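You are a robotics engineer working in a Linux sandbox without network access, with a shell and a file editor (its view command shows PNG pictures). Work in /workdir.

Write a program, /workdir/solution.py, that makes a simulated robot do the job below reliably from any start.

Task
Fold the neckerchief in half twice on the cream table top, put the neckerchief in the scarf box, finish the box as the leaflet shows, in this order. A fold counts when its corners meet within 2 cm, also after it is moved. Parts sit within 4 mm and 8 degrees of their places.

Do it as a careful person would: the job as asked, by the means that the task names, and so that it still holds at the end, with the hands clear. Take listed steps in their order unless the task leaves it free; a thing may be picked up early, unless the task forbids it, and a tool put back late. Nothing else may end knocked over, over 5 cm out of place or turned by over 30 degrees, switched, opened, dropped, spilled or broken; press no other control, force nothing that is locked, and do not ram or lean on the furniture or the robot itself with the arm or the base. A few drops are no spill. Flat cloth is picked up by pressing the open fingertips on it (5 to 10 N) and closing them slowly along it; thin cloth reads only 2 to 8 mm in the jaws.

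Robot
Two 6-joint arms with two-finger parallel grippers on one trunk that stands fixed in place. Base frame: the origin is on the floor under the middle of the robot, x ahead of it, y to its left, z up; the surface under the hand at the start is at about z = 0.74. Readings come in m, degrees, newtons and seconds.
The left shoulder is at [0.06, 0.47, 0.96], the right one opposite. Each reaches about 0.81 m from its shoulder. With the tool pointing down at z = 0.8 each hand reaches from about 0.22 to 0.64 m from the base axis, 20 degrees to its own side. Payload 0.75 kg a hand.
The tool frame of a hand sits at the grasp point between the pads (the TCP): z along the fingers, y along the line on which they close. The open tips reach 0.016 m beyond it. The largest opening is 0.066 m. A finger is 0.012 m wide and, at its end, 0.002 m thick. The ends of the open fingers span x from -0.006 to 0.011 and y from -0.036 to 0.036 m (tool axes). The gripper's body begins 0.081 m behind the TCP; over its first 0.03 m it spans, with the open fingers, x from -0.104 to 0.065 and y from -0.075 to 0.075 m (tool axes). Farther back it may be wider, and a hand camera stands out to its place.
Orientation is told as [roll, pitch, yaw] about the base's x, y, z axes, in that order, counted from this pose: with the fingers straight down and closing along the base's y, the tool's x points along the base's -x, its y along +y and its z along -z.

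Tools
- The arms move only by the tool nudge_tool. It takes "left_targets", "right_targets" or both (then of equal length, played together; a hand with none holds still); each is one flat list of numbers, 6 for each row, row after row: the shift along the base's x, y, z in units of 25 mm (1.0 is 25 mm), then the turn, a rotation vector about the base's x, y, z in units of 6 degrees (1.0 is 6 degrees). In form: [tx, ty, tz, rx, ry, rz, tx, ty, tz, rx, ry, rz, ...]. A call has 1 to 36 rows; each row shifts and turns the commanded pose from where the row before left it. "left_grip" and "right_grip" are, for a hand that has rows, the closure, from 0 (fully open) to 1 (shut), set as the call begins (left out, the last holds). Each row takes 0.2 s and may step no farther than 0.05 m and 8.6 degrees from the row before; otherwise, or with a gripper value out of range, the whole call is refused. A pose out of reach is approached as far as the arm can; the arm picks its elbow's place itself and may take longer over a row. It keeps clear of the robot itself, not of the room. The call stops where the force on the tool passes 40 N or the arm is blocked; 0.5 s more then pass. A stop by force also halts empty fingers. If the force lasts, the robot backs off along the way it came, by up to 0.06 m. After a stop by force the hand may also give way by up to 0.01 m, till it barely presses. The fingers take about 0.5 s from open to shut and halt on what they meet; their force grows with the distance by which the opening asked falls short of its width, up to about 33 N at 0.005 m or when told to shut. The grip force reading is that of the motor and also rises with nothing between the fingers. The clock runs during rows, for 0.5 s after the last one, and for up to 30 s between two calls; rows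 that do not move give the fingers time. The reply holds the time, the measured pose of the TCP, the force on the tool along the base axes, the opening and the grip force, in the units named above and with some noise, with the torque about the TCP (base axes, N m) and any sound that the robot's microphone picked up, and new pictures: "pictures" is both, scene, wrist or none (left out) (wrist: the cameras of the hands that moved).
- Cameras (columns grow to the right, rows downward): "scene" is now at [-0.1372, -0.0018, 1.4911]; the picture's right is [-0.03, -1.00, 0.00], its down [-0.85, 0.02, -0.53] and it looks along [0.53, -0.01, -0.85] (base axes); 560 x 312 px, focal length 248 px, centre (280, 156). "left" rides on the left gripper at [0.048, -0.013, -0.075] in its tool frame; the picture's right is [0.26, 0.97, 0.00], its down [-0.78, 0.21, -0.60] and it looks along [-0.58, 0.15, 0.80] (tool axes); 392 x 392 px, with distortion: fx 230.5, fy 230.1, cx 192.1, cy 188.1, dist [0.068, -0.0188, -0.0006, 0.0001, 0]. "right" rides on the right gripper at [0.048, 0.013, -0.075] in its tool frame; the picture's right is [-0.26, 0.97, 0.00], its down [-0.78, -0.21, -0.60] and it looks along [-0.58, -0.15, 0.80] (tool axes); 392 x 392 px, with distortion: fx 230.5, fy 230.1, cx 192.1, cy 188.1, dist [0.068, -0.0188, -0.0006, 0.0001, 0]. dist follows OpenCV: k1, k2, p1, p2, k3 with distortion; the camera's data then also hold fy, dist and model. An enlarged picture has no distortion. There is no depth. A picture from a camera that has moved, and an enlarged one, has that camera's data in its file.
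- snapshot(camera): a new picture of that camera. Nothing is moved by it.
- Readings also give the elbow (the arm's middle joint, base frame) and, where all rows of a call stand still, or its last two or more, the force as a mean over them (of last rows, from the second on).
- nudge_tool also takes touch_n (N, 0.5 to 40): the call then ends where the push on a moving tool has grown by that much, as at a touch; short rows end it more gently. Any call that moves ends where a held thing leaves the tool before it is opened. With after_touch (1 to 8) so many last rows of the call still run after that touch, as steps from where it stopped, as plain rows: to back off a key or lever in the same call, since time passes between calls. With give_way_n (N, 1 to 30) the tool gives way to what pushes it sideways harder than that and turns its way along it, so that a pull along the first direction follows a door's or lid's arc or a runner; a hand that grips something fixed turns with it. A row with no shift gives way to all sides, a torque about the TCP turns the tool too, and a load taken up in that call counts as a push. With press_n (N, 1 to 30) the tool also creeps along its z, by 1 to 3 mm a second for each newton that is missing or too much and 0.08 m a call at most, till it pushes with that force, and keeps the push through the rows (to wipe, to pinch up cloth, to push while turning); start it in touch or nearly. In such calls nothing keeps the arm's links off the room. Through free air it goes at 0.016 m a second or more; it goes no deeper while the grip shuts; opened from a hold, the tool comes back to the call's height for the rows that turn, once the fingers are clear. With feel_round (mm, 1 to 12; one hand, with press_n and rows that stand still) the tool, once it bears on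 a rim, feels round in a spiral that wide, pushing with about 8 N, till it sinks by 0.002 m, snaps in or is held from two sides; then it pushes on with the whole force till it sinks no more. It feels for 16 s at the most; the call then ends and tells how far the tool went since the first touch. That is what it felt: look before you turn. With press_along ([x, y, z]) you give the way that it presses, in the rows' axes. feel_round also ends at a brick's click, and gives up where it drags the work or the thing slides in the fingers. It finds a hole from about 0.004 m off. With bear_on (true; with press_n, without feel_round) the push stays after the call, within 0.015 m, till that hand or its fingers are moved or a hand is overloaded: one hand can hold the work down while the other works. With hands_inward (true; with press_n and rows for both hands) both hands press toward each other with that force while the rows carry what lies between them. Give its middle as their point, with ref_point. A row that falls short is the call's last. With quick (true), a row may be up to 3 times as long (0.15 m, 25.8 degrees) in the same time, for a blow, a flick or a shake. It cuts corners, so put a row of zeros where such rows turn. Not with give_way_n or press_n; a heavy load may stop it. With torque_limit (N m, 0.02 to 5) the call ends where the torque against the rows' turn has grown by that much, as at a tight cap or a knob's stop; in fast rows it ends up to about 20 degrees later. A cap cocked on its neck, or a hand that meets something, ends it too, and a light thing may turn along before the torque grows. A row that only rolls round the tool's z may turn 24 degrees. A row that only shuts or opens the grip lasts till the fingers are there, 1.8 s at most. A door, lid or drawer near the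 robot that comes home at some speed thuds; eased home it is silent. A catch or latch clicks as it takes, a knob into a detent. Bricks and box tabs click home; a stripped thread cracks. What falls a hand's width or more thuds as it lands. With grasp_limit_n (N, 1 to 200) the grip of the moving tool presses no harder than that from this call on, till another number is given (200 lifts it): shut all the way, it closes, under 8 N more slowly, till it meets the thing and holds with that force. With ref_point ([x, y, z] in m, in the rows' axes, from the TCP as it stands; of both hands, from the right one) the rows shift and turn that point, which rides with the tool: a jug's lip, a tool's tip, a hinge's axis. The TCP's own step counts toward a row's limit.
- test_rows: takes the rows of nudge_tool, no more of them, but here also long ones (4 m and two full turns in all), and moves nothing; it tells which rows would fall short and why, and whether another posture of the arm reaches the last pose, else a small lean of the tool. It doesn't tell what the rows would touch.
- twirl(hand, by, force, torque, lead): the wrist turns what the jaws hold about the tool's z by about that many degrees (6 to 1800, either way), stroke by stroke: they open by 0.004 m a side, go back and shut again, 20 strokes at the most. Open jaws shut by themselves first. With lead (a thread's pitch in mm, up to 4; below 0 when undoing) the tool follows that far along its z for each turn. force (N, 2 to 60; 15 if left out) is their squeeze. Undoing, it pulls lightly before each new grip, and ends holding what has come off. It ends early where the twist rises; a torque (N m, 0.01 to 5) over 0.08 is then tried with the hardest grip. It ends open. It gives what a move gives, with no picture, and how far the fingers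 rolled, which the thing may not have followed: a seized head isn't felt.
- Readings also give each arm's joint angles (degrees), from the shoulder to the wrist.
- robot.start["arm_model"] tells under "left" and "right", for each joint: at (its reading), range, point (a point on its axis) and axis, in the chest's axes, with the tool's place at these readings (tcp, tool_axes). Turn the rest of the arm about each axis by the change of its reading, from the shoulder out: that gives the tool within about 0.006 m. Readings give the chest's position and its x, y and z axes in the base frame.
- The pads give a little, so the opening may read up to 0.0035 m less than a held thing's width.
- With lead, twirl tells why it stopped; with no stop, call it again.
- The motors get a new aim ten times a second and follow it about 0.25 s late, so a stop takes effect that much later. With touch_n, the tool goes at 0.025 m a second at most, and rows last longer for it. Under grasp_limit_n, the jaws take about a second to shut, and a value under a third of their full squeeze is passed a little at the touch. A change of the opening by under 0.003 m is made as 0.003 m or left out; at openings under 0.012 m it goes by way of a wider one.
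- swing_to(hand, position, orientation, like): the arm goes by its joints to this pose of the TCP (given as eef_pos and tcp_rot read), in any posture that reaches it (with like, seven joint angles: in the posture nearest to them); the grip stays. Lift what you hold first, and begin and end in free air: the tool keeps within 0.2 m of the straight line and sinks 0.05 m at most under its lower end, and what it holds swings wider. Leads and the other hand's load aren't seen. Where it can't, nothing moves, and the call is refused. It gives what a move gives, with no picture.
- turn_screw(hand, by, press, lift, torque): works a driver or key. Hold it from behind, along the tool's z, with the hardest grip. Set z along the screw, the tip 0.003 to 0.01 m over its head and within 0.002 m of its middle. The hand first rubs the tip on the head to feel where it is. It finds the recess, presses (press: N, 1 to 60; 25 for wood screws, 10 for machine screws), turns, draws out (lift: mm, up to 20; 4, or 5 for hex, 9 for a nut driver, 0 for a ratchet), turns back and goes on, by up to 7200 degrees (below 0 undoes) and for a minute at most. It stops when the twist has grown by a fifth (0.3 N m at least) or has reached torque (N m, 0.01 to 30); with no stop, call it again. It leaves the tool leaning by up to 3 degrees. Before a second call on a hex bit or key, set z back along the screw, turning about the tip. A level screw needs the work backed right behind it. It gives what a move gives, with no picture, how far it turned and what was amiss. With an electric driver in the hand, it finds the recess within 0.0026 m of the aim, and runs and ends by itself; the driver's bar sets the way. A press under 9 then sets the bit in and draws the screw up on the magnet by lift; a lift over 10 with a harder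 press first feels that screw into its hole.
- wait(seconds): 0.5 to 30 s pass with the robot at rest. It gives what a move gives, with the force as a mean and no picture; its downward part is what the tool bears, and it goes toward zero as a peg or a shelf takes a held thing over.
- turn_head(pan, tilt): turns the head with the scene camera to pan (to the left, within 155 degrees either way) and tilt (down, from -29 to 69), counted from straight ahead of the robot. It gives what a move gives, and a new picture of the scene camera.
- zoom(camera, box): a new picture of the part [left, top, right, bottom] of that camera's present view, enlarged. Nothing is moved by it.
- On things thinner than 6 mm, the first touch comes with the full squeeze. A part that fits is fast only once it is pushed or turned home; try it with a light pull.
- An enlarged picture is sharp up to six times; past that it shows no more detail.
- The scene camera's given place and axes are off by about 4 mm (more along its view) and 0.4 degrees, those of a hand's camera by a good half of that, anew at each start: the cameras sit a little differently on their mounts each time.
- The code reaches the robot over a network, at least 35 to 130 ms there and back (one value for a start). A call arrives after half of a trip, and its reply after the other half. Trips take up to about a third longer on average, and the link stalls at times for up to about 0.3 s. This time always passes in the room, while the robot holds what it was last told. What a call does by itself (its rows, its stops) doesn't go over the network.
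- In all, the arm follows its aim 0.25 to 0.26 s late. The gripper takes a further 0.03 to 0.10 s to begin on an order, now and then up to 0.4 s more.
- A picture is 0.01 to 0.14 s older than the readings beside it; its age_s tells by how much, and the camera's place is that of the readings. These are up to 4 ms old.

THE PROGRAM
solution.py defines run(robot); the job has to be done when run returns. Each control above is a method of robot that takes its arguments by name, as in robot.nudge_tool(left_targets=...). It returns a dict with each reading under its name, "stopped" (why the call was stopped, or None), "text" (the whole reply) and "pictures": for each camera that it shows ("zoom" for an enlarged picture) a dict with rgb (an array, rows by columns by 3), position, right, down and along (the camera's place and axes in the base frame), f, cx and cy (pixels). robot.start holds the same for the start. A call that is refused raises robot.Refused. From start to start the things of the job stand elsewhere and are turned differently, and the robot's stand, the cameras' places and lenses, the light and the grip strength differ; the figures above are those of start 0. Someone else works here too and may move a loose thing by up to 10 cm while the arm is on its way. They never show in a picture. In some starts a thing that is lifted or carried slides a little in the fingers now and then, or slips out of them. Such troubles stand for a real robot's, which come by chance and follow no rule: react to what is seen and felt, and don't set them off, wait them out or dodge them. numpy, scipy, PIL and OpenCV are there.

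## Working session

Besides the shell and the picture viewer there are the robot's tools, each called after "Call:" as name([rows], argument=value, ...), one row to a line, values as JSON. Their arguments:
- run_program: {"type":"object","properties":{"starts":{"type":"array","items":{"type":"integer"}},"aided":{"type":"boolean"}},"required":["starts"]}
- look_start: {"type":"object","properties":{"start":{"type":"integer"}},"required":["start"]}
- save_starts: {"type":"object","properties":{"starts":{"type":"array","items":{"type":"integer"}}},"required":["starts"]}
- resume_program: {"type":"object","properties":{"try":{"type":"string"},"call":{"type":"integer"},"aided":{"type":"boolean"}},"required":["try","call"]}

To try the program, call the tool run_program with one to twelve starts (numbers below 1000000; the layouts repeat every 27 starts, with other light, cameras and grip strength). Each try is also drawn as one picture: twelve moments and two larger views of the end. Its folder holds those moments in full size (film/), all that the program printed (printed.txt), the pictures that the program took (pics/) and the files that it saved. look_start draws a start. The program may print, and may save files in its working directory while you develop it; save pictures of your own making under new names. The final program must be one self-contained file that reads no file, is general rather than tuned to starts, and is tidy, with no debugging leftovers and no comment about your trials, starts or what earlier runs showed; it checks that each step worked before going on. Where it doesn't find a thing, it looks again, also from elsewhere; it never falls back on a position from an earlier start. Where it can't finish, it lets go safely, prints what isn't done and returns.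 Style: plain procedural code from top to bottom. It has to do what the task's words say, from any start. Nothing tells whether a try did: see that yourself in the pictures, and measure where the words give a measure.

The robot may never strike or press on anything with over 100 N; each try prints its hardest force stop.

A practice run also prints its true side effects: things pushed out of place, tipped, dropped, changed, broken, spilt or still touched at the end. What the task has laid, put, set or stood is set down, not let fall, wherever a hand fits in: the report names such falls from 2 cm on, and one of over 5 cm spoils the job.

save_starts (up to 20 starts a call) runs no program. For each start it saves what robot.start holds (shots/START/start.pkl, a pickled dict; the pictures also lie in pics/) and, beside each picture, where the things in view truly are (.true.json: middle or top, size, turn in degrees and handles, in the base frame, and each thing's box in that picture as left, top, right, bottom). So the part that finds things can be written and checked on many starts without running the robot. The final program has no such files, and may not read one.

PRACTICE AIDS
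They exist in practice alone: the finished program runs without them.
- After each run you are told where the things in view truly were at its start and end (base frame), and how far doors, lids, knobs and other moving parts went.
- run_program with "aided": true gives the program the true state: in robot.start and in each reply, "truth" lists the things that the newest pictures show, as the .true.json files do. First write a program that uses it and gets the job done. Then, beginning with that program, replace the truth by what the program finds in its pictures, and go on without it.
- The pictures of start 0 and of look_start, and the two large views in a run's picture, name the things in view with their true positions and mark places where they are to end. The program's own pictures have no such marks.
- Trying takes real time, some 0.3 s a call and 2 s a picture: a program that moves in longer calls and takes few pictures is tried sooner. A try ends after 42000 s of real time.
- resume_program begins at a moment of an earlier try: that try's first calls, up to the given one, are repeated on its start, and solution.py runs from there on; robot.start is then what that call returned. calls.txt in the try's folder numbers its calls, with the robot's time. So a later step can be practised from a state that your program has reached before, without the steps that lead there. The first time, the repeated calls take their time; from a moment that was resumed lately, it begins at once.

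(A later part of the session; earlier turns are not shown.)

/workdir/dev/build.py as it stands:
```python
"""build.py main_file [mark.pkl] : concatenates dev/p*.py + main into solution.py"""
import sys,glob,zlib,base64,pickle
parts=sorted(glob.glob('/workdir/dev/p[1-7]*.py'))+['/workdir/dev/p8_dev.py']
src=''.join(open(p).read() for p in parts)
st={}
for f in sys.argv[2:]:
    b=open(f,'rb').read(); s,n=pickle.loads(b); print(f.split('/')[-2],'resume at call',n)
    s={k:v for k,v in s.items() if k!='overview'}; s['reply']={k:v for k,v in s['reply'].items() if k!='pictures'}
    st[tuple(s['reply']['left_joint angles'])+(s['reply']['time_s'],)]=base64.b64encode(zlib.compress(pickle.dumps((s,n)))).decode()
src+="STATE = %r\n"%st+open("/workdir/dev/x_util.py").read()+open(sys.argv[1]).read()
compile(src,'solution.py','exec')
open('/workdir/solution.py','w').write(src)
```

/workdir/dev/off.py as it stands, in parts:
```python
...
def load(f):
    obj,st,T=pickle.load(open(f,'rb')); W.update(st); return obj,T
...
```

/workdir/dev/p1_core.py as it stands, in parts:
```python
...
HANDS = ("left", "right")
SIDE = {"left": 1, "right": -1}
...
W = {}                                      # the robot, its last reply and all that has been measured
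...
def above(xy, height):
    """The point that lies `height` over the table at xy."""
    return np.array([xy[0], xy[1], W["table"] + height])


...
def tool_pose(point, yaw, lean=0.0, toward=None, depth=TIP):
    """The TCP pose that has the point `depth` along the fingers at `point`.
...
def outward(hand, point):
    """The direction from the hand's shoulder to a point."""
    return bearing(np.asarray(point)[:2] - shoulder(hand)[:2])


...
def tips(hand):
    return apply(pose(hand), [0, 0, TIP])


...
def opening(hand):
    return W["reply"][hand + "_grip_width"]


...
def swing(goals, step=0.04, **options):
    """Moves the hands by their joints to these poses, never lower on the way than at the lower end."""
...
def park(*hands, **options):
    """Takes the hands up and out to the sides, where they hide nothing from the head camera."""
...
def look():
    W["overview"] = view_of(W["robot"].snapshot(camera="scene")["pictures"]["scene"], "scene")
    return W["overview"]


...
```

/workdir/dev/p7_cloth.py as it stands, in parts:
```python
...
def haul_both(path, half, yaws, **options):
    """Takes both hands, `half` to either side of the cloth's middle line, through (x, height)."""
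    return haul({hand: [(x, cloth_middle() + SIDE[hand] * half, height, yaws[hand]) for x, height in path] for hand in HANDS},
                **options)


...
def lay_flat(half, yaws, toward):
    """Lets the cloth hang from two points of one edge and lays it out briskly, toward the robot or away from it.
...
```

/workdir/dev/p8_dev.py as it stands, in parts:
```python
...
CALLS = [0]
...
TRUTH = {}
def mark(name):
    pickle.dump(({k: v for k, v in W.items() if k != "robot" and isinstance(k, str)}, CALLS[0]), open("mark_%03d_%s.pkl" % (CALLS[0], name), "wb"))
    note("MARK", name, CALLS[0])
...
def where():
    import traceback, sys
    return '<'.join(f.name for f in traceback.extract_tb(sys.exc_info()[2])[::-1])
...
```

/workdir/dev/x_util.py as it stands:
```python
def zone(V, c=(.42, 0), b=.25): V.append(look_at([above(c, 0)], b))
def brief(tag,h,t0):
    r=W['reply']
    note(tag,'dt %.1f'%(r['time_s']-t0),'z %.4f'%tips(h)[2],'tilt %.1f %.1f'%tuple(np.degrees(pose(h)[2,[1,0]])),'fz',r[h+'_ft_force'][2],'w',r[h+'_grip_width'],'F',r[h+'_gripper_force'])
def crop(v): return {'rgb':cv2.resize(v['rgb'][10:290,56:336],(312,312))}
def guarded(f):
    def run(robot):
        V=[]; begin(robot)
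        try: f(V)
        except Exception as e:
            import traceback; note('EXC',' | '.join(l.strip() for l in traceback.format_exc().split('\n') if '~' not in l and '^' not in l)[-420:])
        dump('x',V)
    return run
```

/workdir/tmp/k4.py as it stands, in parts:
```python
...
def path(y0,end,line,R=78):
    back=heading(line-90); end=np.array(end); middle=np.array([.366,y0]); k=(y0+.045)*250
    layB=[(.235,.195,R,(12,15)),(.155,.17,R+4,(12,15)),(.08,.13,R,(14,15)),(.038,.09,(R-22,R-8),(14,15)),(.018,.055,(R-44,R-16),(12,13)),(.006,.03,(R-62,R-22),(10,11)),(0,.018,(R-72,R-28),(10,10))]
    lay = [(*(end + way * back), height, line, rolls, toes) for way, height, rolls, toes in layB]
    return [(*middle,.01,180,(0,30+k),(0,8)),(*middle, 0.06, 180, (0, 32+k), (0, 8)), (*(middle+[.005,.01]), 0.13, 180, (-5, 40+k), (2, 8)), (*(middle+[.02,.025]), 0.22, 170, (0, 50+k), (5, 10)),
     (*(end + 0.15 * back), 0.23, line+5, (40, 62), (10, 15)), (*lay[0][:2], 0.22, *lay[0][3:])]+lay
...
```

```bash
cd /workdir; cat dev/p3_see.py dev/p4_gifts.py
```

```text
# ---------------------------------------------------------------- finding the gifts

# In the leaflet's order: the body's size, its redness and blueness, the hues (directions in the plane of these
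# two) that it shows in light and shade, and its pocket's place across the box.
GIFTS = {
    "scent bottle": ((0.0385, 0.0205, 0.024), (0.36, 0.19), (-5, 48), 0.0905),
    "cedar block": ((0.0265, 0.0265, 0.031), (0.44, -0.27), (-52, -15), 0.0428),
    "ring case": ((0.0295, 0.0295, 0.030), (-0.50, -0.14), (160, 245), -0.0010),
    "guest soap": ((0.036, 0.026, 0.028), (0.15, 0.50), (45, 95), -0.0490),
    "lip balm": ((0.023, 0.023, 0.029), (0.17, -1.10), (-92, -66), -0.0945),
}
ROUNDING = 0.002                            # radius of the gifts' edges
COMPASS = np.array([heading(angle) for angle in range(0, 360, 10)])


def gift_mask(view, name):
    """The pixels that have the gift's colour."""
    if "colour" not in view:
        view["colour"] = colour(view, blur=0.6)
    red, blue, _ = view["colour"]
    _, own, (first, last), _ = GIFTS[name]
    share = np.hypot(red, blue) / np.linalg.norm(own)
    mask = ((np.degrees(np.arctan2(blue, red)) - first) % 360 < last - first) & (share > 0.4) & (share < 1.8)
    if name == "scent bottle":              # red cloth next to white looks pink
        mask &= cv2.dilate((red > 0.72).astype(np.uint8), np.ones((5, 5))) == 0
    return cv2.morphologyEx(mask.astype(np.uint8), cv2.MORPH_OPEN, cv2.getStructuringElement(cv2.MORPH_CROSS, (3, 3)))


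def pixel_size(view, point):
    return dist(view["T"][:3, 3], point) / view["f"][0]


def gift_patches(view, name):
    """Patches of the gift's colour and of about its size, likeliest first: (score, xy, pixels)."""
    size, own = GIFTS[name][:2]
    mask = gift_mask(view, name)
    band = (0.014 if name == "guest soap" else 0.005) / pixel_size(view, on_level(view, view["centre"], 0.02))
    count, labels = cv2.connectedComponents(cv2.dilate(mask, np.ones((int(np.clip(band, 3, 45)),) * 2)))
    patches = []
    for label in range(1, count):
        rows, columns = np.nonzero((labels == label) & (mask > 0))
        if len(rows) < 12:
            continue
        pixels = np.c_[columns, rows] + 0.5
        xy = on_level(view, pixels.mean(0), size[2] / 2)[:2]
        whole = project(view, apply(flat_frame([*xy, 20]), block(*size[:2], 0, size[2])))
        areas = [cv2.contourArea(cv2.convexHull(p.astype(np.float32))) for p in (pixels, whole)]
        off = dist([np.median(part[rows, columns]) for part in view["colour"][:2]], own)
        if 0.2 < areas[0] / areas[1] < 1.5 and len(rows) > 0.4 * areas[0] and off < 0.25:
            patches.append((abs(np.log(areas[0] / areas[1] / 0.85)) + 5 * off, xy, pixels))
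    return sorted(patches, key=lambda patch: patch[0])


def spread_of(view, points, rounding=0.0):
    """How far the picture of these points reaches in each direction, in pixels."""
    return (project(view, points) @ COMPASS.T).max(0) + rounding / pixel_size(view, points.mean(0))


def gift_misses(view, size, T, pixels):
    """By how much a gift's outline in the picture passes that of its model at the frame T."""
    core = block(size[0] - 2 * ROUNDING, size[1] - 2 * ROUNDING, ROUNDING, size[2] - ROUNDING)
    seen = (pixels @ COMPASS.T).max(0) + 0.5
    return (seen - spread_of(view, apply(T, core), ROUNDING)) * pixel_size(view, T[:3, 3])


def lenient(misses):
    """Misses in millimetres, weighted so that a hidden part of an outline counts for little."""
    mm = misses * 1000
    return np.where(mm > 0, np.sqrt(2 * (np.hypot(1, mm) - 1)), -0.7 * np.sqrt(np.log1p((mm / 0.7) ** 2)))


def fit_gift(view, size, xy, pixels, height=0.0):
    """The place (x, y, yaw of the long side) that explains a patch best, and how badly it does."""
    fits = [least_squares(lambda p: lenient(gift_misses(view, size, flat_frame(p, height), pixels)), [*xy, yaw],
                          x_scale=[1e-3, 1e-3, 3.0], max_nfev=20)
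            for yaw in range(0, 90 if size[0] == size[1] else 180, 30)]
    best = min(fits, key=lambda fit: fit.cost)
    return best.x, float(np.sqrt(np.mean(best.fun ** 2)))


def table_middle():
    """The y of the middle of the free part of the table, between the box and the lid."""
    return W["middle"]


def survey():
    """With the hands out of the way: notes where the box, the lid, the cloth and the gifts are."""
    park(*HANDS)
    look()
    for name in ("lid", "box"):
        place = find_carton(name, W["overview"])
        if place is not None and dist(place[:2], W[name][:2]) > 0.012 and (name == "lid" or dist(W["lid"][:2], W["box"][:2]) > 0.25):
            place = locate_carton(name)[0]
            W[name] = W[name] if place is None else place
    y = table_middle()
    found, cloth = {}, []
    for side in (1, -1):
        view = look_at([above((x, y + side * across), 0.0) for x in (0.22, 0.8) for across in (-0.03, 0.68)])
        for name in GIFTS:
            for score, xy, _ in gift_patches(view, name):
                if 0.17 < xy[0] < 0.85 and abs(xy[1] - y) < 0.72:
                    on_lid = dist(xy, W["lid"][:2]) < 0.2 and clearance([above(xy, 0.0)], carton_blocks("lid")) < 0.01
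                    found.setdefault(name, []).append((score + 2 * on_lid + 8 * max(xy[0] - 0.78, 0), tuple(xy)))
        rgb, seen = plan_of(view, (0.2, y - 0.7), (0.8, y + 0.7), 0.01, 0.005)
        cloth.append(seen & cloth_red(view, rgb))
    W["gifts"] = {name: np.array(min(places)[1]) for name, places in found.items() if min(places)[0] < 2.9}
    cover = cv2.resize((cloth[0] | cloth[1]).astype(np.float32), None, fx=0.25, fy=0.25, interpolation=cv2.INTER_AREA)
    W["cloth"] = np.argwhere(cover > 0.2) * 0.02 + [0.208, y - 0.692]


def cloth_red(view, rgb=None):
    red, blue, _ = colour(view, rgb, 0.6)
    return (red > 0.58) & (blue > -0.08)


def gift_in(view, name, near, within, height=0.0):
    """The place of the gift as this picture shows it within some distance of `near`, or None."""
    fits = [fit_gift(view, GIFTS[name][0], xy, pixels, height) for _, xy, pixels in gift_patches(view, name)[:3]
            if dist(xy, near[:2]) < within + height]
    place, miss = min(fits, key=lambda fit: fit[1], default=(None, 9))
    note("gift_in", name, view["camera"], place, "%.2f" % miss)
    return place if miss < 1.3 else None


# ---------------------------------------------------------------- room for the hands

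PLATE = [-0.325, 0.0, 0.0, 0.5, 1.0, 0.11]  # blocks: x, y, yaw, half length, half width, height


def carton_blocks(name):
    length, width, _ = SHAPES[name][0]
    if name == "box":
        return np.array([[*W["box"], length, width, BOX_HIGH]])
    return np.array([[*W["lid"], length, width, LID_HIGH], [*W["lid"], 0.04, 0.07, 0.052]])


def blocks_but(*skipped):
    """All that stands in the way, but for the named things."""
    blocks = [[PLATE]] + [carton_blocks(name) for name in SHAPES if name not in skipped]
    blocks += [[[*xy, 0, 0.017, 0.017, 0.035]] for name, xy in W["gifts"].items() if name not in skipped]
    blocks += [[[*xy, 0, 0.01, 0.01, W["cloth high"]]] for xy in W["cloth"] if "cloth" not in skipped]
    return np.vstack(blocks)


def clearance(points, blocks):
    """The least distance from the points to the blocks; below zero inside one."""
    d = np.asarray(points)[:, None] - np.c_[blocks[:, :2], W["table"] + blocks[:, 5]]
    c, s = heading(blocks[:, 2])
    out = np.stack([abs(d[..., 0] * c + d[..., 1] * s) - blocks[:, 3],
                    abs(d[..., 1] * c - d[..., 0] * s) - blocks[:, 4], d[..., 2]], -1)
    return float((np.linalg.norm(np.maximum(out, 0), axis=-1) + np.minimum(out.max(-1), 0)).min())


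def gripper_points(T, width):
    fingers = [[x, side * (width / 2 + 0.002 + 0.3 * back), TIP - back] for back in (0, 0.012, 0.025, 0.045, 0.07)
               for side in (-1, 1) for x in (-0.006 - 0.1 * back, 0.008 + 0.1 * back)]
    body = [[x, y, -0.081] for x, y in ((0.02, -0.075), (0.02, 0.075), (-0.02, -0.075), (-0.02, 0.075),
                                        (0.06, -0.02), (0.06, 0.02), (0.03, 0.0))]
    return apply(T, fingers + body + [[-0.104, -0.03, -0.105], [-0.104, 0.03, -0.105]])


def touch_down(hand, force=3.0, **options):
    return still([hand], 4, press_n=force, press_along=[0, 0, -1], **options)


def lift(hands, by, **options):
    return glide({hand: [shifted(pose(hand), UP * by)] for hand in hands}, step=0.015, **options)


def back_off(hand, by):
    """Draws the fingers back along their own line."""
    glide({hand: [shifted(pose(hand), -by * pose(hand)[:3, 2])]}, step=0.015)


def over_all(hand, goal, **options):
    """Takes the empty hand to a pose by a way that passes over everything on the table."""
    for T in (pose(hand), goal):
        short = W["table"] + 0.11 - apply(T, [0, 0, TIP])[2]
        high = shifted(T, UP * short)
        if short > 0.01 and reaches(hand, high):
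            swing({hand: high}, step=0.035)
    swing({hand: goal}, step=0.03, **options)


# ---------------------------------------------------------------- the gifts

GIFT_SQUEEZE = 15
POCKET_ROW, POCKET_TOP, POCKET_FLOOR = 0.123, 0.016, 0.004


def grip_pose(place, grip, height=0.0):
    """The tool's pose on a gift that stands at place; grip: the yaw from the gift's own, and the lean."""
    return tool_pose(above(place, 0.017 + height), place[2] + grip[0], grip[1], depth=TIP - 0.003)


def grip_width(name, grip):
    return GIFTS[name][0][0 if round(grip[0] / 90) % 2 else 1]


def pose_cost(hand, T, width, blocks, room):
    """How awkward a pose over the table is; None if the hand cannot take it and come to it along its fingers."""
    q = solve_arm(hand, T)
    if q is None or not reaches(hand, shifted(T, -0.06 * T[:3, 2])) or not reaches(hand, shifted(T, UP * 0.04)):
        return None
    return 0.4 * abs(q[5]) + 300 * max(room - clearance(gripper_points(T, width), blocks), 0)


def plan_grip(hand, name, place, turns, leans, height=0.0):
    """The best grip among these turns and leans, with its cost; the grip is None if there is none."""
    blocks, best = blocks_but(name, *["box", "cloth"] * (height > 0)), (None, np.inf)
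    for yaw in turns:
        for lean in leans:
            grip = yaw, lean if abs(wrap(place[2] + yaw - outward(hand, place))) < 90 else -lean
            cost = pose_cost(hand, grip_pose(place, grip, height), grip_width(name, grip) + 0.02, blocks, 0.006)
            if cost is not None:
                cost += abs(grip[1]) / 20 + abs(wrap(yaw, 90)) / 10
                best = min(best, (grip, cost), key=lambda choice: choice[1])
                break
    return best


def any_grip(hand, name, place, height=0.0):
    return plan_grip(hand, name, place, range(0, 360, 15), range(0, 61, 6), height)


def holds(hand, width):
    return width - 0.005 < opening(hand) < width + 0.003


def take_gift(hand, name, place, grip, height=0.0):
    """Looks at the gift from close by and grips it. Gives the gift's frame in the tool's, or None."""
    width = grip_width(name, grip)
    T = grip_pose(place, grip, height)
    over_all(hand, shifted(T, -0.06 * T[:3, 2]), grips={hand: JAWS}, rest=2, pictures="wrist")
    seen = gift_in(hand_view(hand), name, place, 0.012, height)
    period = 90 if GIFTS[name][0][0] == GIFTS[name][0][1] else 180
    if seen is None or abs(wrap(seen[2] - place[2], period)) > 20:
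        return None
    place = np.r_[seen[:2], place[2] + wrap(seen[2] - place[2], period)]
    T = grip_pose(place, grip, height)
    near = shifted(T, -0.03 * T[:3, 2])
    glide({hand: [near]}, step=0.015, rest=1, grips={hand: width + 0.02 + 0.0004 * abs(wrap(grip[0], 90))})
    settle({hand: near})
    glide({hand: [T]}, step=0.01, rest=1)
    settle({hand: T}, 0.0015)
    note("at grip", (pose(hand) - T)[:3, 3] * 1000)
    still([hand], 5, {hand: 0}, grasp_limit_n=GIFT_SQUEEZE)
    note("gripped", opening(hand), W["reply"][hand + "_gripper_force"], (pose(hand) - T)[:3, 3] * 1000)
    askew = abs(wrap(grip[0], 90)) > 20 and width < opening(hand) < np.hypot(*GIFTS[name][0][:2])
    if not holds(hand, width) and not askew:
        still([hand], 3, {hand: min(opening(hand) + 0.02, JAWS)})
        back_off(hand, 0.06)
        return None
    if holds(hand, width):                  # the jaws have turned it square to themselves, and centred it
        place[2] += wrap(grip[0], 90)
    held = np.linalg.inv(pose(hand)) @ flat_frame(place, height)
    held[1, 3] = 0.0
    return held


def low_path(hand, name, held, now, goal):
    """Poses that carry a gift upright from the frame `now` to just over its goal (x, y, yaw), no higher than need be."""
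    size, blocks = GIFTS[name][0], blocks_but(name)
    start = np.r_[now[:2, 3], bearing(now[:, 0])]
    roll = [wrap(bearing(np.cross((flat_frame(place) @ np.linalg.inv(held))[:3, 1], UP)) - outward(hand, place))
            for place in (start, goal)]
    spin = roll[1] - roll[0] + outward(hand, goal) - outward(hand, start)
    count = int(max(dist(start[:2], goal[:2]) / 0.02, abs(spin) / 7)) + 2
    places = np.linspace(start, [goal[0], goal[1], start[2] + spin], count)
    heights = []
    for place in places:
        points = np.vstack([apply(flat_frame(place), block(*size[:2], 0, 0.01)),
                            gripper_points(flat_frame(place) @ np.linalg.inv(held), size[0])])
        height = 0.014
        while height < 0.12 and clearance(points + UP * height, blocks) < 0.014:
            height += 0.005
        heights.append(height)
    heights = [max(height - 0.012 * max(abs(i - k) - 1, 0) for k, height in enumerate(heights)) for i in range(count)]
    return [flat_frame(place, height) @ np.linalg.inv(held) for place, height in zip(places, heights)]


def carry_gift(hand, name, held, goal):
    """Carries the gift to just over its goal; False if it has left the fingers."""
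    path = low_path(hand, name, held, pose(hand) @ held, goal)
    for poses in (path[:1], path[1:]):
        glide({hand: poses}, step=0.021, rest=1)
        settle({hand: poses[-1]}, 0.005, 1)
        if opening(hand) < GIFTS[name][0][1] - 0.006:
            return False
    return True


def set_down(hand, held, place, height=0.0):
    """Lowers what the hand holds till it stands, and lets go."""
    goal = flat_frame(place, height) @ np.linalg.inv(held)
    glide({hand: [shifted(goal, UP * 0.006)]}, step=0.008, rest=1)
    settle({hand: shifted(goal, UP * 0.006)}, 0.003, 2)
    for _ in range(3):
        high = pose(hand)[2, 3] - goal[2, 3]
        if high > 0.001:
            glide({hand: [shifted(pose(hand), -UP * (high + 0.001))]}, step=0.005, rest=1)
    note("set down", ((pose(hand) @ held) - flat_frame(place, height))[:3, 3] * 1000)
    still([hand], 3, {hand: min(opening(hand) + 0.016, JAWS)})
    back_off(hand, 0.06)


def free_spot(hand, name, place, grip, price):
    """The place on bare table, clear of all else, to which the hand can carry the gift at the lowest price(xy)."""
    blocks, y = blocks_but(name), table_middle()
    spots = [(price(xy), xy) for xy in np.mgrid[0.26:0.63:0.02, y - 0.6:y + 0.61:0.02].reshape(2, -1).T
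             if 0.24 < dist(xy, shoulder(hand)[:2]) < 0.68]
    spots = [(cost + 60 * max(0.06 - room, 0), xy) for cost, xy in spots if cost < np.inf
             for room in [clearance([above(xy, 0.0)], blocks)] if room > 0.035]
    square = np.r_[place[:2], place[2] + wrap(grip[0], 90)]
    held = np.linalg.inv(grip_pose(place, grip)) @ flat_frame(square)
    choices = []
    for cost, xy in sorted(spots, key=lambda spot: spot[0])[:40]:
        for yaw in range(0, 360, 45):
            awkward = pose_cost(hand, flat_frame([*xy, yaw]) @ np.linalg.inv(held), GIFTS[name][0][0] + 0.016, blocks, 0.015)
            if awkward is not None:
                choices.append((cost + awkward, (*xy, yaw)))
    for _, goal in sorted(choices)[:60]:
        if reaches(hand, *low_path(hand, name, held, flat_frame(square), goal), margin=1.0):
            return np.array(goal)
    return None


def move_gift(hand, name, place, price, height=0.0):
    """Moves a gift to a free spot of the table."""
    grip = any_grip(hand, name, place, height)[0]
    goal = None if grip is None else free_spot(hand, name, place, grip, price)
    note("move", hand, name, place, grip, goal)
    if goal is None:
        raise Trouble(f"the {name} cannot be reached")
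    held = take_gift(hand, name, place, grip, height)
    if held is not None and carry_gift(hand, name, held, goal):
        set_down(hand, held, goal)


def locate_gift(name):
    """The place of a gift that the last survey has found, and the height of what it stands on."""
    xy = W["gifts"].get(name)
    if xy is not None:
        view = look_at([above(xy, 0.015)], 0.04)
        place = gift_in(view, name, xy, 0.02)
        if place is not None:
            return place, 0.0
    return None, 0.0


def in_cloth_zone(xy, margin=0.0):
    """Whether the cloth passes here as it is spread, folded and drawn into the box."""
    x, y = xy[0] - margin, xy[1]
    return (x < 0.69 and abs(y - cloth_middle()) < 0.29 + margin) or (x < W["box"][0] + 0.25 and W["box"][1] - 0.05 - margin < y < cloth_middle())


def clear_the_table():
    """Moves the gifts that stand where the cloth is to be spread to one side."""
    for attempt in range(14):
        survey()
        inside = [name for name, xy in W["gifts"].items() if in_cloth_zone(xy)]
        if not inside:
            return
        name = sorted(inside, key=lambda name: W["gifts"][name][0])[attempt // 7 % len(inside)]
        place, height = locate_gift(name)
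        if place is None:
            continue
        hand = min(HANDS, key=lambda hand: any_grip(hand, name, place, height)[1] + 1.5 * (hand == "left"))
        move_gift(hand, name, place, lambda xy: np.inf if in_cloth_zone(xy, 0.03) else
                  3 * dist(xy, place[:2]) + 20 * max(dist(xy, shoulder(hand)[:2]) - 0.53, 0), height)
    raise Trouble("the table could not be cleared for the cloth")


def pocket_place(name):
    return np.r_[apply(flat_frame(W["box"]), [POCKET_ROW, GIFTS[name][3], 0])[:2], W["box"][2] + 90]


def push_home(hand, held, goal, rim, home):
    """Sets what the hand holds over its seat, whose rim and floor are at these heights, and pushes it in."""
    def height():
        return (pose(hand) @ held)[2, 3] - W["table"]

    def off(tag):  # DEV
        T = np.linalg.inv(flat_frame(goal)) @ pose(hand) @ held  # DEV
        note(tag, T[:3, 3] * 1000, np.degrees(turn_of(T[:3, :3])), W["reply"][hand + "_ft_force"], opening(hand))  # DEV
    for room, within in ((0.011, 0.0015), (0.004, 0.0008)):
        over = flat_frame(goal, rim + room) @ np.linalg.inv(held)
        glide({hand: [over]}, step=0.008, rest=1)
        settle({hand: over}, within, 3)
    off("over")
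    still([hand], 8, press_n=8)
    off("pressed")
    if abs(height() - rim) < 0.003:
        still([hand], 5, press_n=8, feel_round=4)
        off("felt")
    for force in (11, 14, 17):
        before = height()
        if home + 0.0015 < before < rim - 0.003:
            still([hand], 8, press_n=force)
            off("more")
        if before - height() < 0.0007 and before < home + 0.004:
            break
    return height() < home + 0.006


def seat_gift(name, place, grip):
    """Takes the gift with upright fingers and pushes it into its pocket; puts it back if it won't go in."""
    hand = "right"
    held = take_gift(hand, name, place, grip)
    goal = np.r_[pocket_place(name)[:2], W["box"][2] + (90 if name == "scent bottle" else 0) - grip[0]]
    if held is None or not carry_gift(hand, name, held, goal):
        return
    if push_home(hand, held, goal, POCKET_TOP, POCKET_FLOOR):
        still([hand], 3, {hand: opening(hand) + 0.008})
        back_off(hand, 0.06)
    elif carry_gift(hand, name, held, place):
        set_down(hand, held, place)


def is_seated(name):
    """Whether the head camera shows the gift down in its pocket."""
    length, width, high = GIFTS[name][0]
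    pocket, sunk = pocket_place(name), POCKET_TOP - 0.002
    view = look_at([above(pocket, 0.025)], 0.04)
    for _, xy, pixels in gift_patches(view, name)[:2]:
        place, miss = fit_gift(view, (length, width, high + POCKET_FLOOR - sunk), xy, pixels, sunk)
        note("seated?", name, place - pocket, miss)
        if dist(place[:2], pocket[:2]) < 0.004 and miss < 1.3:
            return True
    return False


def pack_gift(name):
    size = GIFTS[name][0]
    for attempt in range(12):
        survey()
        box = locate_carton("box")[0]
        if box is None:
            continue
        W["box"] = box
        if is_seated(name):
            return
        place, height = locate_gift(name)
        if place is None:
            continue
        turns = (0, 90, 180, 270) if size[0] == size[1] else (0, 180) if name == "scent bottle" else (90, 270)
        grip, cost = plan_grip("right", name, place, turns, [0])
        note("pack", name, place, grip, cost)
        if cost < 2.0 and height == 0:
            seat_gift(name, place, grip)
        elif any_grip("right", name, place, height)[1] < 3.0:
            move_gift("right", name, place, lambda xy: 5 * dist(xy, (0.42, W["box"][1] + 0.22)), height)
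        else:
            move_gift("left", name, place, lambda xy: 15 * dist(xy, (0.33, -0.02)), height)
    raise Trouble(f"the {name} is not in its pocket")
```

```bash
cd /workdir; cat dev/p5_lid.py; sed -n '/^def calibrate/,$p' dev/p2_calib.py; cat dev/off.py; cat tmp/sum.py; ls runs/095_start0 | head -80
```

```text
# ---------------------------------------------------------------- the lid

RIBBON, KNOT = 0.025, 0.027                 # widths; the knot's is along the lid's long side
LID_HOME = BOX_HIGH + 0.002 - LID_HIGH      # height of the lid's rim when it sits on the box


def lid_marks(eye):
    """Points on the edges of the lid's navy fields that show well from `eye`, and points just inside these."""
    length, width, _ = SHAPES["lid"][0]
    marks = [(x, RIBBON / 2, 0, 1) for x in np.arange(0.03, length - 0.01, 0.008)]
    marks += [(RIBBON / 2, y, 1, 0) for y in np.arange(0.08, width - 0.005, 0.006)]
    marks += [(x, width, 0, -1) for x in np.arange(0.025, length - 0.01, 0.012)]
    marks += [(length, y, -1, 0) for y in np.arange(0.025, width - 0.01, 0.012)]
    marks = np.vstack([np.array(marks) * [a, b, a, b] for a in (1, -1) for b in (1, -1)])
    outer = (abs(marks[:, :2]) == [length, width]).any(1)
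    marks = marks[~outer | (((eye[:2] - marks[:, :2]) * marks[:, 2:]).sum(1) > 0)]
    top = np.full(len(marks), LID_HIGH)
    return np.c_[marks[:, :2], top], np.c_[marks[:, :2] + 0.001 * marks[:, 2:], top]


def fit_lid(view, T, spread, reaches_px):
    """The lid's frame, from a guess T and the spread of its errors (turns, shifts); None if it isn't there."""
    red, blue, _ = colour(view)
    rgb = view["rgb"] / W[view["camera"]]["tint"]
    points, inner = lid_marks(apply(np.linalg.inv(T), view["T"][:3, 3]))
    x = np.zeros(6)
    for reach in reaches_px:
        pixels = project(view, apply(nudged(T, x), points))
        normal = project(view, apply(nudged(T, x), inner)) - pixels
        along = project(view, apply(nudged(T, x), points + np.cross(inner - points, UP))) - pixels
        along /= np.linalg.norm(along, axis=1, keepdims=True)
        normal -= along * (normal * along).sum(1, keepdims=True)
        normal /= np.linalg.norm(normal, axis=1, keepdims=True)
        steps = np.arange(-reach - 3, reach + 3.01, 0.5)
        lines = pixels[:, None] + normal[:, None] * steps[:, None]
        blueness, warmth, inside = sample(blue - red, lines), sample(rgb[..., 0] - 0.5 * rgb[..., 2], lines), in_picture(view, lines)
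        fits = (blueness[:, 12:] > 0.35) & (blueness[:, :-12] < 0.15) & (warmth[:, :-12] > 0.15) & inside[:, 12:] & inside[:, :-12]
        fall = (warmth[:, 5:-7] - warmth[:, 7:-5]) * fits
        found = np.flatnonzero(fall.max(1) > 0.02)
        if len(found) < 25:
            return None
        best = fall[found] * (fall[found] > 0.6 * fall[found].max(1, keepdims=True))
        best *= abs(np.arange(fall.shape[1]) - fall[found].argmax(1)[:, None]) < 5
        seen = pixels[found] + normal[found] * (best @ steps[6:-6] / best.sum(1))[:, None]

        def misses(x):
            return ((project(view, apply(nudged(T, x), points[found])) - seen) * normal[found]).sum(1)
        x = least_squares(lambda x: np.r_[misses(x), x / spread], x, loss="soft_l1", f_scale=reach / 6, x_scale=spread).x
    note("fit_lid", view["camera"], len(found), "%.2f" % np.median(abs(misses(x))), np.degrees(x[:3]), x[3:] * 1000)
    return nudged(T, x) if np.median(abs(misses(x))) < 0.7 else None


def over_box(xy):
    return clearance([above(xy, 0.0)], carton_blocks("box")) < 0.11


def locate_lid():
    """The lid's frame wherever it lies, on the table or on the box; None if it isn't seen."""
    place = find_carton("lid", look())
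    if place is None:
        return None
    view = look_at(carton_corners("lid", place), 0.05)
    if not over_box(place):
        return fit_lid(view, flat_frame(place), [1e-4, 1e-4, 0.1, 0.01, 0.01, 1e-4], (15, 8, 4, 3))
    middle = on_level(view, project(view, above(place, LID_HIGH)), LID_HIGH + LID_HOME)
    return fit_lid(view, flat_frame([*middle[:2], place[2]], LID_HOME), [0.1, 0.1, 0.1, 0.02, 0.02, 0.015], (20, 10, 5, 3))


def lid_in_hand(hand, held, spread=(0.05, 0.005, 0.03, 0.004, 0.004, 0.001)):
    """The lid's frame in the tool's, as the hand's camera shows it; None if it isn't where it should be."""
    view = hand_view(hand)
    dump("lid", (view, pose(hand) @ held))
    T = fit_lid(view, pose(hand) @ held, spread, (20, 10, 5, 3))
    return None if T is None else np.linalg.inv(pose(hand)) @ T


def knot_grips(hand, lid):
    """The tool's poses on the knot that the arm can take, best first."""
    poses = []
    for yaw in (90, -90):
        for lean in (0, 10, -10, 20, -20, 30, -30):
            T = lid @ tool_pose([0, 0, LID_HIGH + 0.005 + 0.00015 * abs(lean)], yaw, lean)
            if reaches(hand, T) and reaches(hand, shifted(T, UP * 0.07)):
                poses.append((abs(lean) / 10 + abs(solve_arm(hand, T)[5]), T))
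                break
    return [T for _, T in sorted(poses, key=lambda choice: choice[0])]


def take_lid(hand, lid, T):
    """Grips the lid by its knot. Gives the lid's frame in the tool's, or None."""
    grip = np.linalg.inv(lid) @ T
    over_all(hand, shifted(T, UP * 0.06), grips={hand: 0.05}, rest=2, pictures="wrist")
    seen = lid_in_hand(hand, np.linalg.inv(pose(hand)) @ lid, (0.003, 0.003, 0.02, 0.004, 0.004, 0.002))
    if seen is None or gap(pose(hand) @ seen, lid)[0] > 0.01:
        return None
    T = pose(hand) @ seen @ grip
    glide({hand: [shifted(T, UP * 0.025)]}, step=0.015, rest=1)
    settle({hand: shifted(T, UP * 0.025)})
    glide({hand: [T]}, step=0.008, rest=1)
    settle({hand: T}, 0.0015)
    still([hand], 5, {hand: 0}, grasp_limit_n=30)
    note("knot", opening(hand), W["reply"][hand + "_gripper_force"])
    if not holds(hand, KNOT):
        still([hand], 3, {hand: 0.05})
        back_off(hand, 0.06)
        return None
    return np.linalg.inv(grip)


def carry_lid(hand, held, frames, step=0.02):
    """Takes the lid through these frames. Gives its frame in the tool's, seen anew, or None if it is gone."""
    glide({hand: [T @ np.linalg.inv(held) for T in frames]}, step=step, rest=2, pictures="wrist")
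    if not holds(hand, KNOT):
        return None
    seen = lid_in_hand(hand, held)
    return held if seen is None else seen


def lid_to_middle(hand, held):
    """Lays the lid, lengthwise like the box, on the middle of the table, where both hands reach it."""
    lid = pose(hand) @ held
    start = np.r_[lid[:2, 3], bearing(lid[:, 0])]
    goal = np.array([0.355, max(0.0, W["box"][1] + 0.29), 0.0])
    yaw = outward(hand, start) + wrap(bearing(np.cross(pose(hand)[:3, 1], UP)) - outward(hand, start))
    goal[2] = start[2] + (wrap(-start[2], 180) if hand == "right" else -90 - yaw if yaw < 45 else 90 - yaw)
    if hand == "right":
        frames = [flat_frame(place, max(lid[2, 3] - W["table"], BOX_HIGH) + 0.018) for place in (start, goal)]
    else:                                   # it turns where it is clear of the robot
        first, last = np.r_[0.41, start[1:]], np.array([0.41, (start[1] + goal[1]) / 2, goal[2]])
        frames = [flat_frame(place, 0.025) for place in (start, first, (first + last) / 2, last, goal)]
    held = carry_lid(hand, held, frames)
    if held is not None:
        set_down(hand, held, goal)


def put_lid_on(held):
    hand = "right"
    lid = pose(hand) @ held
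    start = np.r_[lid[:2, 3], bearing(lid[:, 0])]
    goal = np.r_[W["box"][:2], start[2] + wrap(W["box"][2] - start[2], 180)]
    held = carry_lid(hand, held, [flat_frame(start, BOX_HIGH + 0.022), flat_frame(goal, BOX_HIGH + 0.018)])
    if held is None:
        return
    if push_home(hand, held, goal, BOX_HIGH, LID_HOME):
        still([hand], 3, {hand: 0.045})
        back_off(hand, 0.06)
    else:
        lid_to_middle(hand, held)


def close_box():
    for attempt in range(10):
        survey()
        lid = locate_lid()
        if lid is None:
            continue
        place = lid[:2, 3]
        note("lid", lid[:3, 3], np.degrees(lid[2, :2]))
        if over_box(place) and abs(lid[2, 3] - W["table"] - LID_HOME) < 0.007 and lid[2, 2] > np.cos(np.radians(1.6)):
            return
        hand = "right" if dist(place, shoulder("right")[:2]) < 0.62 and knot_grips("right", lid) else "left"
        if not knot_grips(hand, lid):
            raise Trouble("the lid cannot be reached")
        box = locate_carton("box")[0] if hand == "right" and not over_box(place) else None
        held = take_lid(hand, lid, knot_grips(hand, lid)[0])
        if held is not None and box is not None:
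            W["box"] = box
            put_lid_on(held)
        elif held is not None:
            lid_to_middle(hand, held)
    raise Trouble("the lid is not on the box")
def calibrate():
    """Looks at the box and the lid with all three cameras, and from that finds how the readings are off."""
    target = {"left": "lid", "right": "box"}
    for attempt in range(4):
        park(*HANDS)
        head = W["robot"].turn_head(pan=(0, 0, 6, -6)[attempt], tilt=(44, 48, 50, 50)[attempt])
        learn_tint(view_of(head["pictures"]["scene"], "scene"))
        views = []
        for name in SHAPES:
            place, view = locate_carton(name)
            if place is not None:
                W[name] = place
                views.append((view, name, outline_edges(view, carton_corners(name, place), 6)))
        if len(views) < 2:
            continue
        tours = {hand: survey_poses(hand, above(W[target[hand]], 0.02)) for hand in HANDS}
        seen = {hand: 0 for hand in HANDS}
        for k in range(max(map(len, tours.values()))):
            goals = {hand: tour[k] for hand, tour in tours.items() if k < len(tour)}
            swing(goals, rest=3, pictures="wrist", grips={hand: JAWS for hand in goals})
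            for hand in goals:
                view, name = hand_view(hand), target[hand]
                if k == 0:
                    learn_tint(view)
                edges = match_outline(view, carton_corners(name, W[name]))
                if edges is not None:
                    views.append((view, name, edges))
                    seen[hand] += 1
        park(*HANDS)
        again = {name: locate_carton(name)[0] for name in SHAPES}
        if any(place is None or dist(place[:2], W[name][:2]) > 0.002 for name, place in again.items()):
            continue
        if min(seen.values()) < 5:
            continue
        miss, count = adjust(views)
        note("calibrated", seen, miss, count)
        if miss < 0.4 and count > 500:
            lay_out()
            return
    raise Trouble("the box and the lid were not seen clearly")
"""offline helper: from off import *"""
import glob,pickle,json,sys
for _p in sorted(glob.glob('/workdir/dev/p[1-7]*.py')): exec(compile(open(_p).read(),_p,'exec'))
np.set_printoptions(precision=3,suppress=True,linewidth=200)
def note(*a): print(*a)
def mark(*a): pass
def dump(*a): pass
def loadpic(base):
    p=json.load(open(base+'.json')); p['rgb']=cv2.imread(base+'.png')[...,::-1].copy()
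    for k in('position','right','down','along'): p[k]=np.array(p[k])
    return p
def start(s):
    d=pickle.load(open(f'/workdir/shots/{s}/start.pkl','rb'))
    W.update(reply=d,table=.74,scene={'mount':np.eye(4)}); load_arms(d)
    v=view_of(d['pictures']['scene'],'scene'); learn_tint(v); W['overview']=v
    T={t['name']:t for t in json.load(open(f'/workdir/shots/{s}/pics/000_scene.true.json'))['things'] if 'centre' in t}
    return v,T
def load(f):
    obj,st,T=pickle.load(open(f,'rb')); W.update(st); return obj,T
def montage(path,ims,cols,sc=1):
    ims=[cv2.resize(np.ascontiguousarray(i),None,fx=sc,fy=sc,interpolation=cv2.INTER_AREA if sc<1 else cv2.INTER_CUBIC) if sc!=1 else i for i in ims]
    ims=[np.dstack([i]*3) if i.ndim==2 else i for i in ims]
    H=max(i.shape[0] for i in ims); Wd=max(i.shape[1] for i in ims)
    ims=[cv2.copyMakeBorder(np.ascontiguousarray(i),0,H-i.shape[0]+2,0,Wd-i.shape[1]+2,0) for i in ims]
    while len(ims)%cols: ims.append(ims[0]*0)
    cv2.imwrite(path,np.vstack([np.hstack(ims[i:i+cols]) for i in range(0,len(ims),cols)])[...,::-1])
def draw_corners(v,plan,corners,T=None,sc=1.0):
    lo=plan['low']; hi=lo+np.array(plan['ink'].shape)*plan['cell']; c=.0015/sc
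    im=plan_of(v,lo,hi,.002,c)[0][::-1,::-1].copy()
    def px(p): q=(np.asarray(p)[:2]-lo)/c; return (int(im.shape[1]-1-q[1]),int(im.shape[0]-1-q[0]))
    for sh,m in corners:
        for k in (1,2): cv2.line(im,px(sh[0]),px(sh[0]+.07*sh[k]),(0,255,0) if m<.5 else (0,160,255),1)
        cv2.putText(im,'%.2f'%m,px(sh[0]),0,.45,(0,0,0),1)
    if T and 'neckerchief' in T:
        for p in T['neckerchief']['own_corners']: cv2.circle(im,px(p),3,(0,255,255),1)
    return im
def draw_nodes(v,plan,sheets,T=None,sc=1.0):
    im=draw_corners(v,plan,[],T,sc); lo=plan['low']; c=.0015/sc
    def px(p): q=(np.asarray(p)[:2]-lo)/c; return (int(im.shape[1]-1-q[1]),int(im.shape[0]-1-q[0]))
    for n,sh in sheets.items():
        p=on_sheet(sh,NODES[list(n)])
        for k in (1,2): cv2.line(im,px(p-.012*sh[k]),px(p+.012*sh[k]),(0,255,0),1)
    return im
def margins(grips,path,show=True):
    worst={}
    for h in HANDS:
        poses=[bar_poses(grips,*p)[h] for p in path]; q=solve_arm(h,poses[0],None,-30); out=[]
        for A,B in zip(poses,poses[1:]):
            Q=[]
            for t in np.linspace(0,1,7)[1:]:
                q=None if q is None else solve_arm(h,between(A,B,t),q,-60)
                if q is not None: Q.append(np.degrees(q))
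            if q is None: out.append((-99,'X')); continue
            Q=np.array(Q); c=clearance(gripper_points(B,0),np.array([PLATE]))
            m=[Q[:,2].min()-20,Q[:,4].min()-8,126-Q[:,4].max(),175-abs(Q[:,5]).max(),175-abs(Q[:,3]).max(),c*1000,70-Q[:,1].max()]
            out.append((round(min(m)),'espRfPh'[int(np.argmin(m))]))
        if show: print(h,' '.join('%d%s'%o for o in out))
        worst[h]=min(out)
    return worst
import sys,glob,re
for d in sorted(glob.glob('/workdir/runs/%s_*'%sys.argv[1]),key=lambda d:int(d.split('start')[1])):
    out=[]; st=''
    L=open(d+'/log.txt').read().split('\n')
    for k,l in enumerate(L):
        w=l.split()
        if len(w)<3: continue
        if w[2]=='STATE' and w[3]=='MEET':
            m=re.findall(r'\((\d+),',l); out.append('[%s %s/%s/%s o%s]'%(w[1],m[0],m[1],w[-1],L[k-1].split()[-1][1:]))
        if w[2]=='STEP': out.append(' '.join(w[3:]).replace('first fold','F1').replace('second fold','F2'))
        if w[2]=='BOXED' and w[3]=='MEET': out.append('BOX'+w[-1])
        if w[2] in('TROUBLE','EXC','EXC2'): out.append('<%s %s>'%(w[1],' '.join(w[3:])[:110]))
        if 'left the tool' in l: out.append('LOST'+w[1])
        if w[2]=='DONE' and w[3] in('fold_into_box','close_box'): out.append(w[3][:4]+'@'+w[0])
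    print(d.split('_')[-1],' '.join(out))
094_state.pkl
113_tip.pkl
133_close_left.pkl
133_tip.pkl
155_state.pkl
156_close_left.pkl
156_close_right.pkl
183_state.pkl
184_close_right.pkl
194_step.pkl
202_state.pkl
203_close_right.pkl
213_step.pkl
221_state.pkl
222_close_left.pkl
222_close_right.pkl
245_state.pkl
246_close_left.pkl
246_close_right.pkl
272_state.pkl
273_close_right.pkl
283_step.pkl
287_close_left.pkl
308_state.pkl
318_boxed.pkl
639_lid.pkl
643_lid.pkl
665_lid.pkl
673_lid.pkl
690_x.pkl
calls.txt
film
film.png
log.txt
mark_092_look.pkl
mark_124_PC.pkl
mark_145_hang1.pkl
mark_153_look.pkl
mark_171_hangA.pkl
mark_181_look.pkl
mark_200_look.pkl
mark_219_look.pkl
mark_235_hang1.pkl
mark_243_look.pkl
mark_260_hangA.pkl
mark_270_look.pkl
mark_297_heldB.pkl
mark_300_hangB.pkl
mark_302_laidB.pkl
mark_316_look.pkl
mark_318_gifts.pkl
mark_630_lid.pkl
pics
printed.txt
solution.py
```

```bash
cd /workdir; cat > dev/m_t.py <<'E'
@guarded
def run(V):
    import itertools
    for cm in (-.09,-.03,.0,.069):
      for near in (.21,.25):
        W['cloth middle']=cm; W['near']=near
        for half in (.07,.11,.146):
          for toward in (True,False):
            for yl,yr in ((0,0),(180,180),(-180,0),(0,180),(0,-180),(180,0)):
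                yaws={'left':yl,'right':yr}
                try:
                    park(*HANDS)
                    swing({h:tool_pose(above((.42,cm+SIDE[h]*half),.1),np.clip(yaws[h],outward(h,(.42,cm+SIDE[h]*half))-160,outward(h,(.42,cm+SIDE[h]*half))+160)) for h in HANDS},grips={h:0 for h in HANDS})
                    n=CALLS[0]
                    ok=haul_both([(.42,.2)],half,yaws)
                    lay_flat(half,yaws,toward)
                    if opening('left')<.03: print('FAIL',cm,near,half,toward,yl,yr,ok,tips('left'),tips('right'))
                except Exception as e: print('EXC',cm,near,half,toward,yl,yr,repr(e)[:100],where())
E
python3 dev/build.py dev/m_t.py runs/095_start0/mark_243_look.pkl; sed -i 's/^def mark(name):/def mark(name):\n    if "MOCK" in globals(): return/' dev/p8_dev.py; python3 dev/build.py dev/m_t.py runs/095_start0/mark_243_look.pkl; time python3 dev/mock.py runs/095_start0/mark_243_look.pkl > tmp/mock.out 2>&1; wc -l tmp/mock.out; cut -c1-170 tmp/mock.out | awk '{print $1,$5,$6,$7}' | sort | uniq -c | sort -rn | head -20
```

```text
095_start0 resume at call 243
095_start0 resume at call 243
25 tmp/mock.out
      2 EXC True 180 180
      2 EXC True 180 0
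      2 EXC True 0 180
      2 EXC True 0 0
      2 EXC True 0 -180
      2 EXC True -180 0
      2 EXC False 180 180
      2 EXC False 180 0
      2 EXC False 0 180
      2 EXC False 0 0
      2 EXC False 0 -180
      2 EXC False -180 0
      1 ok   
real	6m24.105s
user	6m4.280s
sys	0m0.444s
```

```bash
cd /workdir; cut -c1-200 tmp/mock.out | head -25 | awk 'NR%4==1'; python3 - <<'E'
import sys; sys.path.insert(0,'dev')
from off import *
for f in sorted(glob.glob('runs/095_*/mark_*_look.pkl')):
    pass
import os
for d in sorted(glob.glob('runs/095_*')):
    s,n=pickle.load(open(sorted(glob.glob(d+'/mark_*look.pkl'))[0],'rb')); print(d[-8:],'%.3f %.3f %.3f'%(s['cloth middle'],s['near'],s['fold line']),s['box'],s['lid'])
E
sed -n '/^def lay_out/,/^def calib/p' dev/p2_calib.py
```

```text
EXC -0.09 0.21 0.07 True 0 0 Trouble('the left arm cannot reach [ 0.42 -0.02  0.86]') swing<run
EXC -0.09 0.21 0.07 True 0 -180 Trouble('the left arm cannot reach [ 0.42 -0.02  0.86]') swing<run
EXC -0.09 0.21 0.07 False -180 0 Trouble('the left arm cannot reach [ 0.42 -0.02  0.86]') swing<run
EXC -0.09 0.25 0.07 True 0 0 Trouble('the left arm cannot reach [ 0.42 -0.02  0.86]') swing<run
EXC -0.09 0.25 0.07 True 0 -180 Trouble('the left arm cannot reach [ 0.42 -0.02  0.86]') swing<run
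EXC -0.09 0.25 0.07 False -180 0 Trouble('the left arm cannot reach [ 0.42 -0.02  0.86]') swing<run
ok
5_start0 0.000 0.216 -0.045 [ 0.387 -0.382  0.057] [ 0.419  0.464 -5.863]
5_start1 0.000 0.216 -0.045 [ 0.387 -0.383  0.1  ] [ 0.375  0.412 -4.754]
_start11 0.021 0.224 -0.004 [ 0.39  -0.334 -0.171] [0.482 0.46  3.208]
_start12 -0.011 0.240 -0.045 [ 0.439 -0.436 -0.031] [  0.459   0.41  -72.075]
_start16 -0.059 0.224 -0.059 [ 0.392 -0.489 -0.147] [ 0.397  0.359 74.378]
5_start2 0.064 0.220 0.039 [ 0.388 -0.291 -0.299] [0.411 0.482 0.034]
_start21 -0.023 0.216 -0.045 [ 0.459 -0.439 -1.754] [  0.463   0.4   -30.989]
_start23 0.000 0.216 -0.045 [ 0.384 -0.387 -0.35 ] [  0.374   0.405 -88.371]
_start24 -0.073 0.220 -0.073 [ 0.39  -0.485  0.287] [  0.382   0.331 -82.413]
5_start5 -0.089 0.216 -0.075 [ 0.389 -0.432  0.064] [  0.387   0.311 -78.878]
5_start6 -0.051 0.216 -0.051 [ 0.386 -0.483  0.623] [  0.362   0.356 -81.105]
5_start9 0.000 0.220 -0.045 [ 0.388 -0.388 -0.159] [ 0.426  0.373 -0.908]
def lay_out():
    """Notes where the table begins, and the y on which the cloth is spread: between box and lid, ahead of the robot."""
    W["middle"] = W["box"][1] + 0.385
    free = carton_corners("box", W["box"])[:, 1].max() + 0.23, carton_corners("lid", W["lid"])[:, 1].min() - 0.23
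    W["cloth middle"] = float(np.clip(0.0, *free) if free[0] < free[1] else np.mean(free))
    W["fold line"] = float(max(np.clip(free[1], -0.075, -0.045), free[0] - 0.025))
    W["cloth high"] = 0.05
    view = look()
    red, blue, light = colour(view, plan_of(view, (0.2, W["middle"] - 0.2), (0.3, W["middle"] + 0.3), 0.0, 0.004)[0])
    cream = ((np.hypot(red, blue) < 0.12) & (light > -0.4)).mean(1) > 0.3
    W["near"] = 0.2 + 0.004 * int(np.flatnonzero(np.r_[True, ~cream[:-5]]).max())


def calibrate():
```

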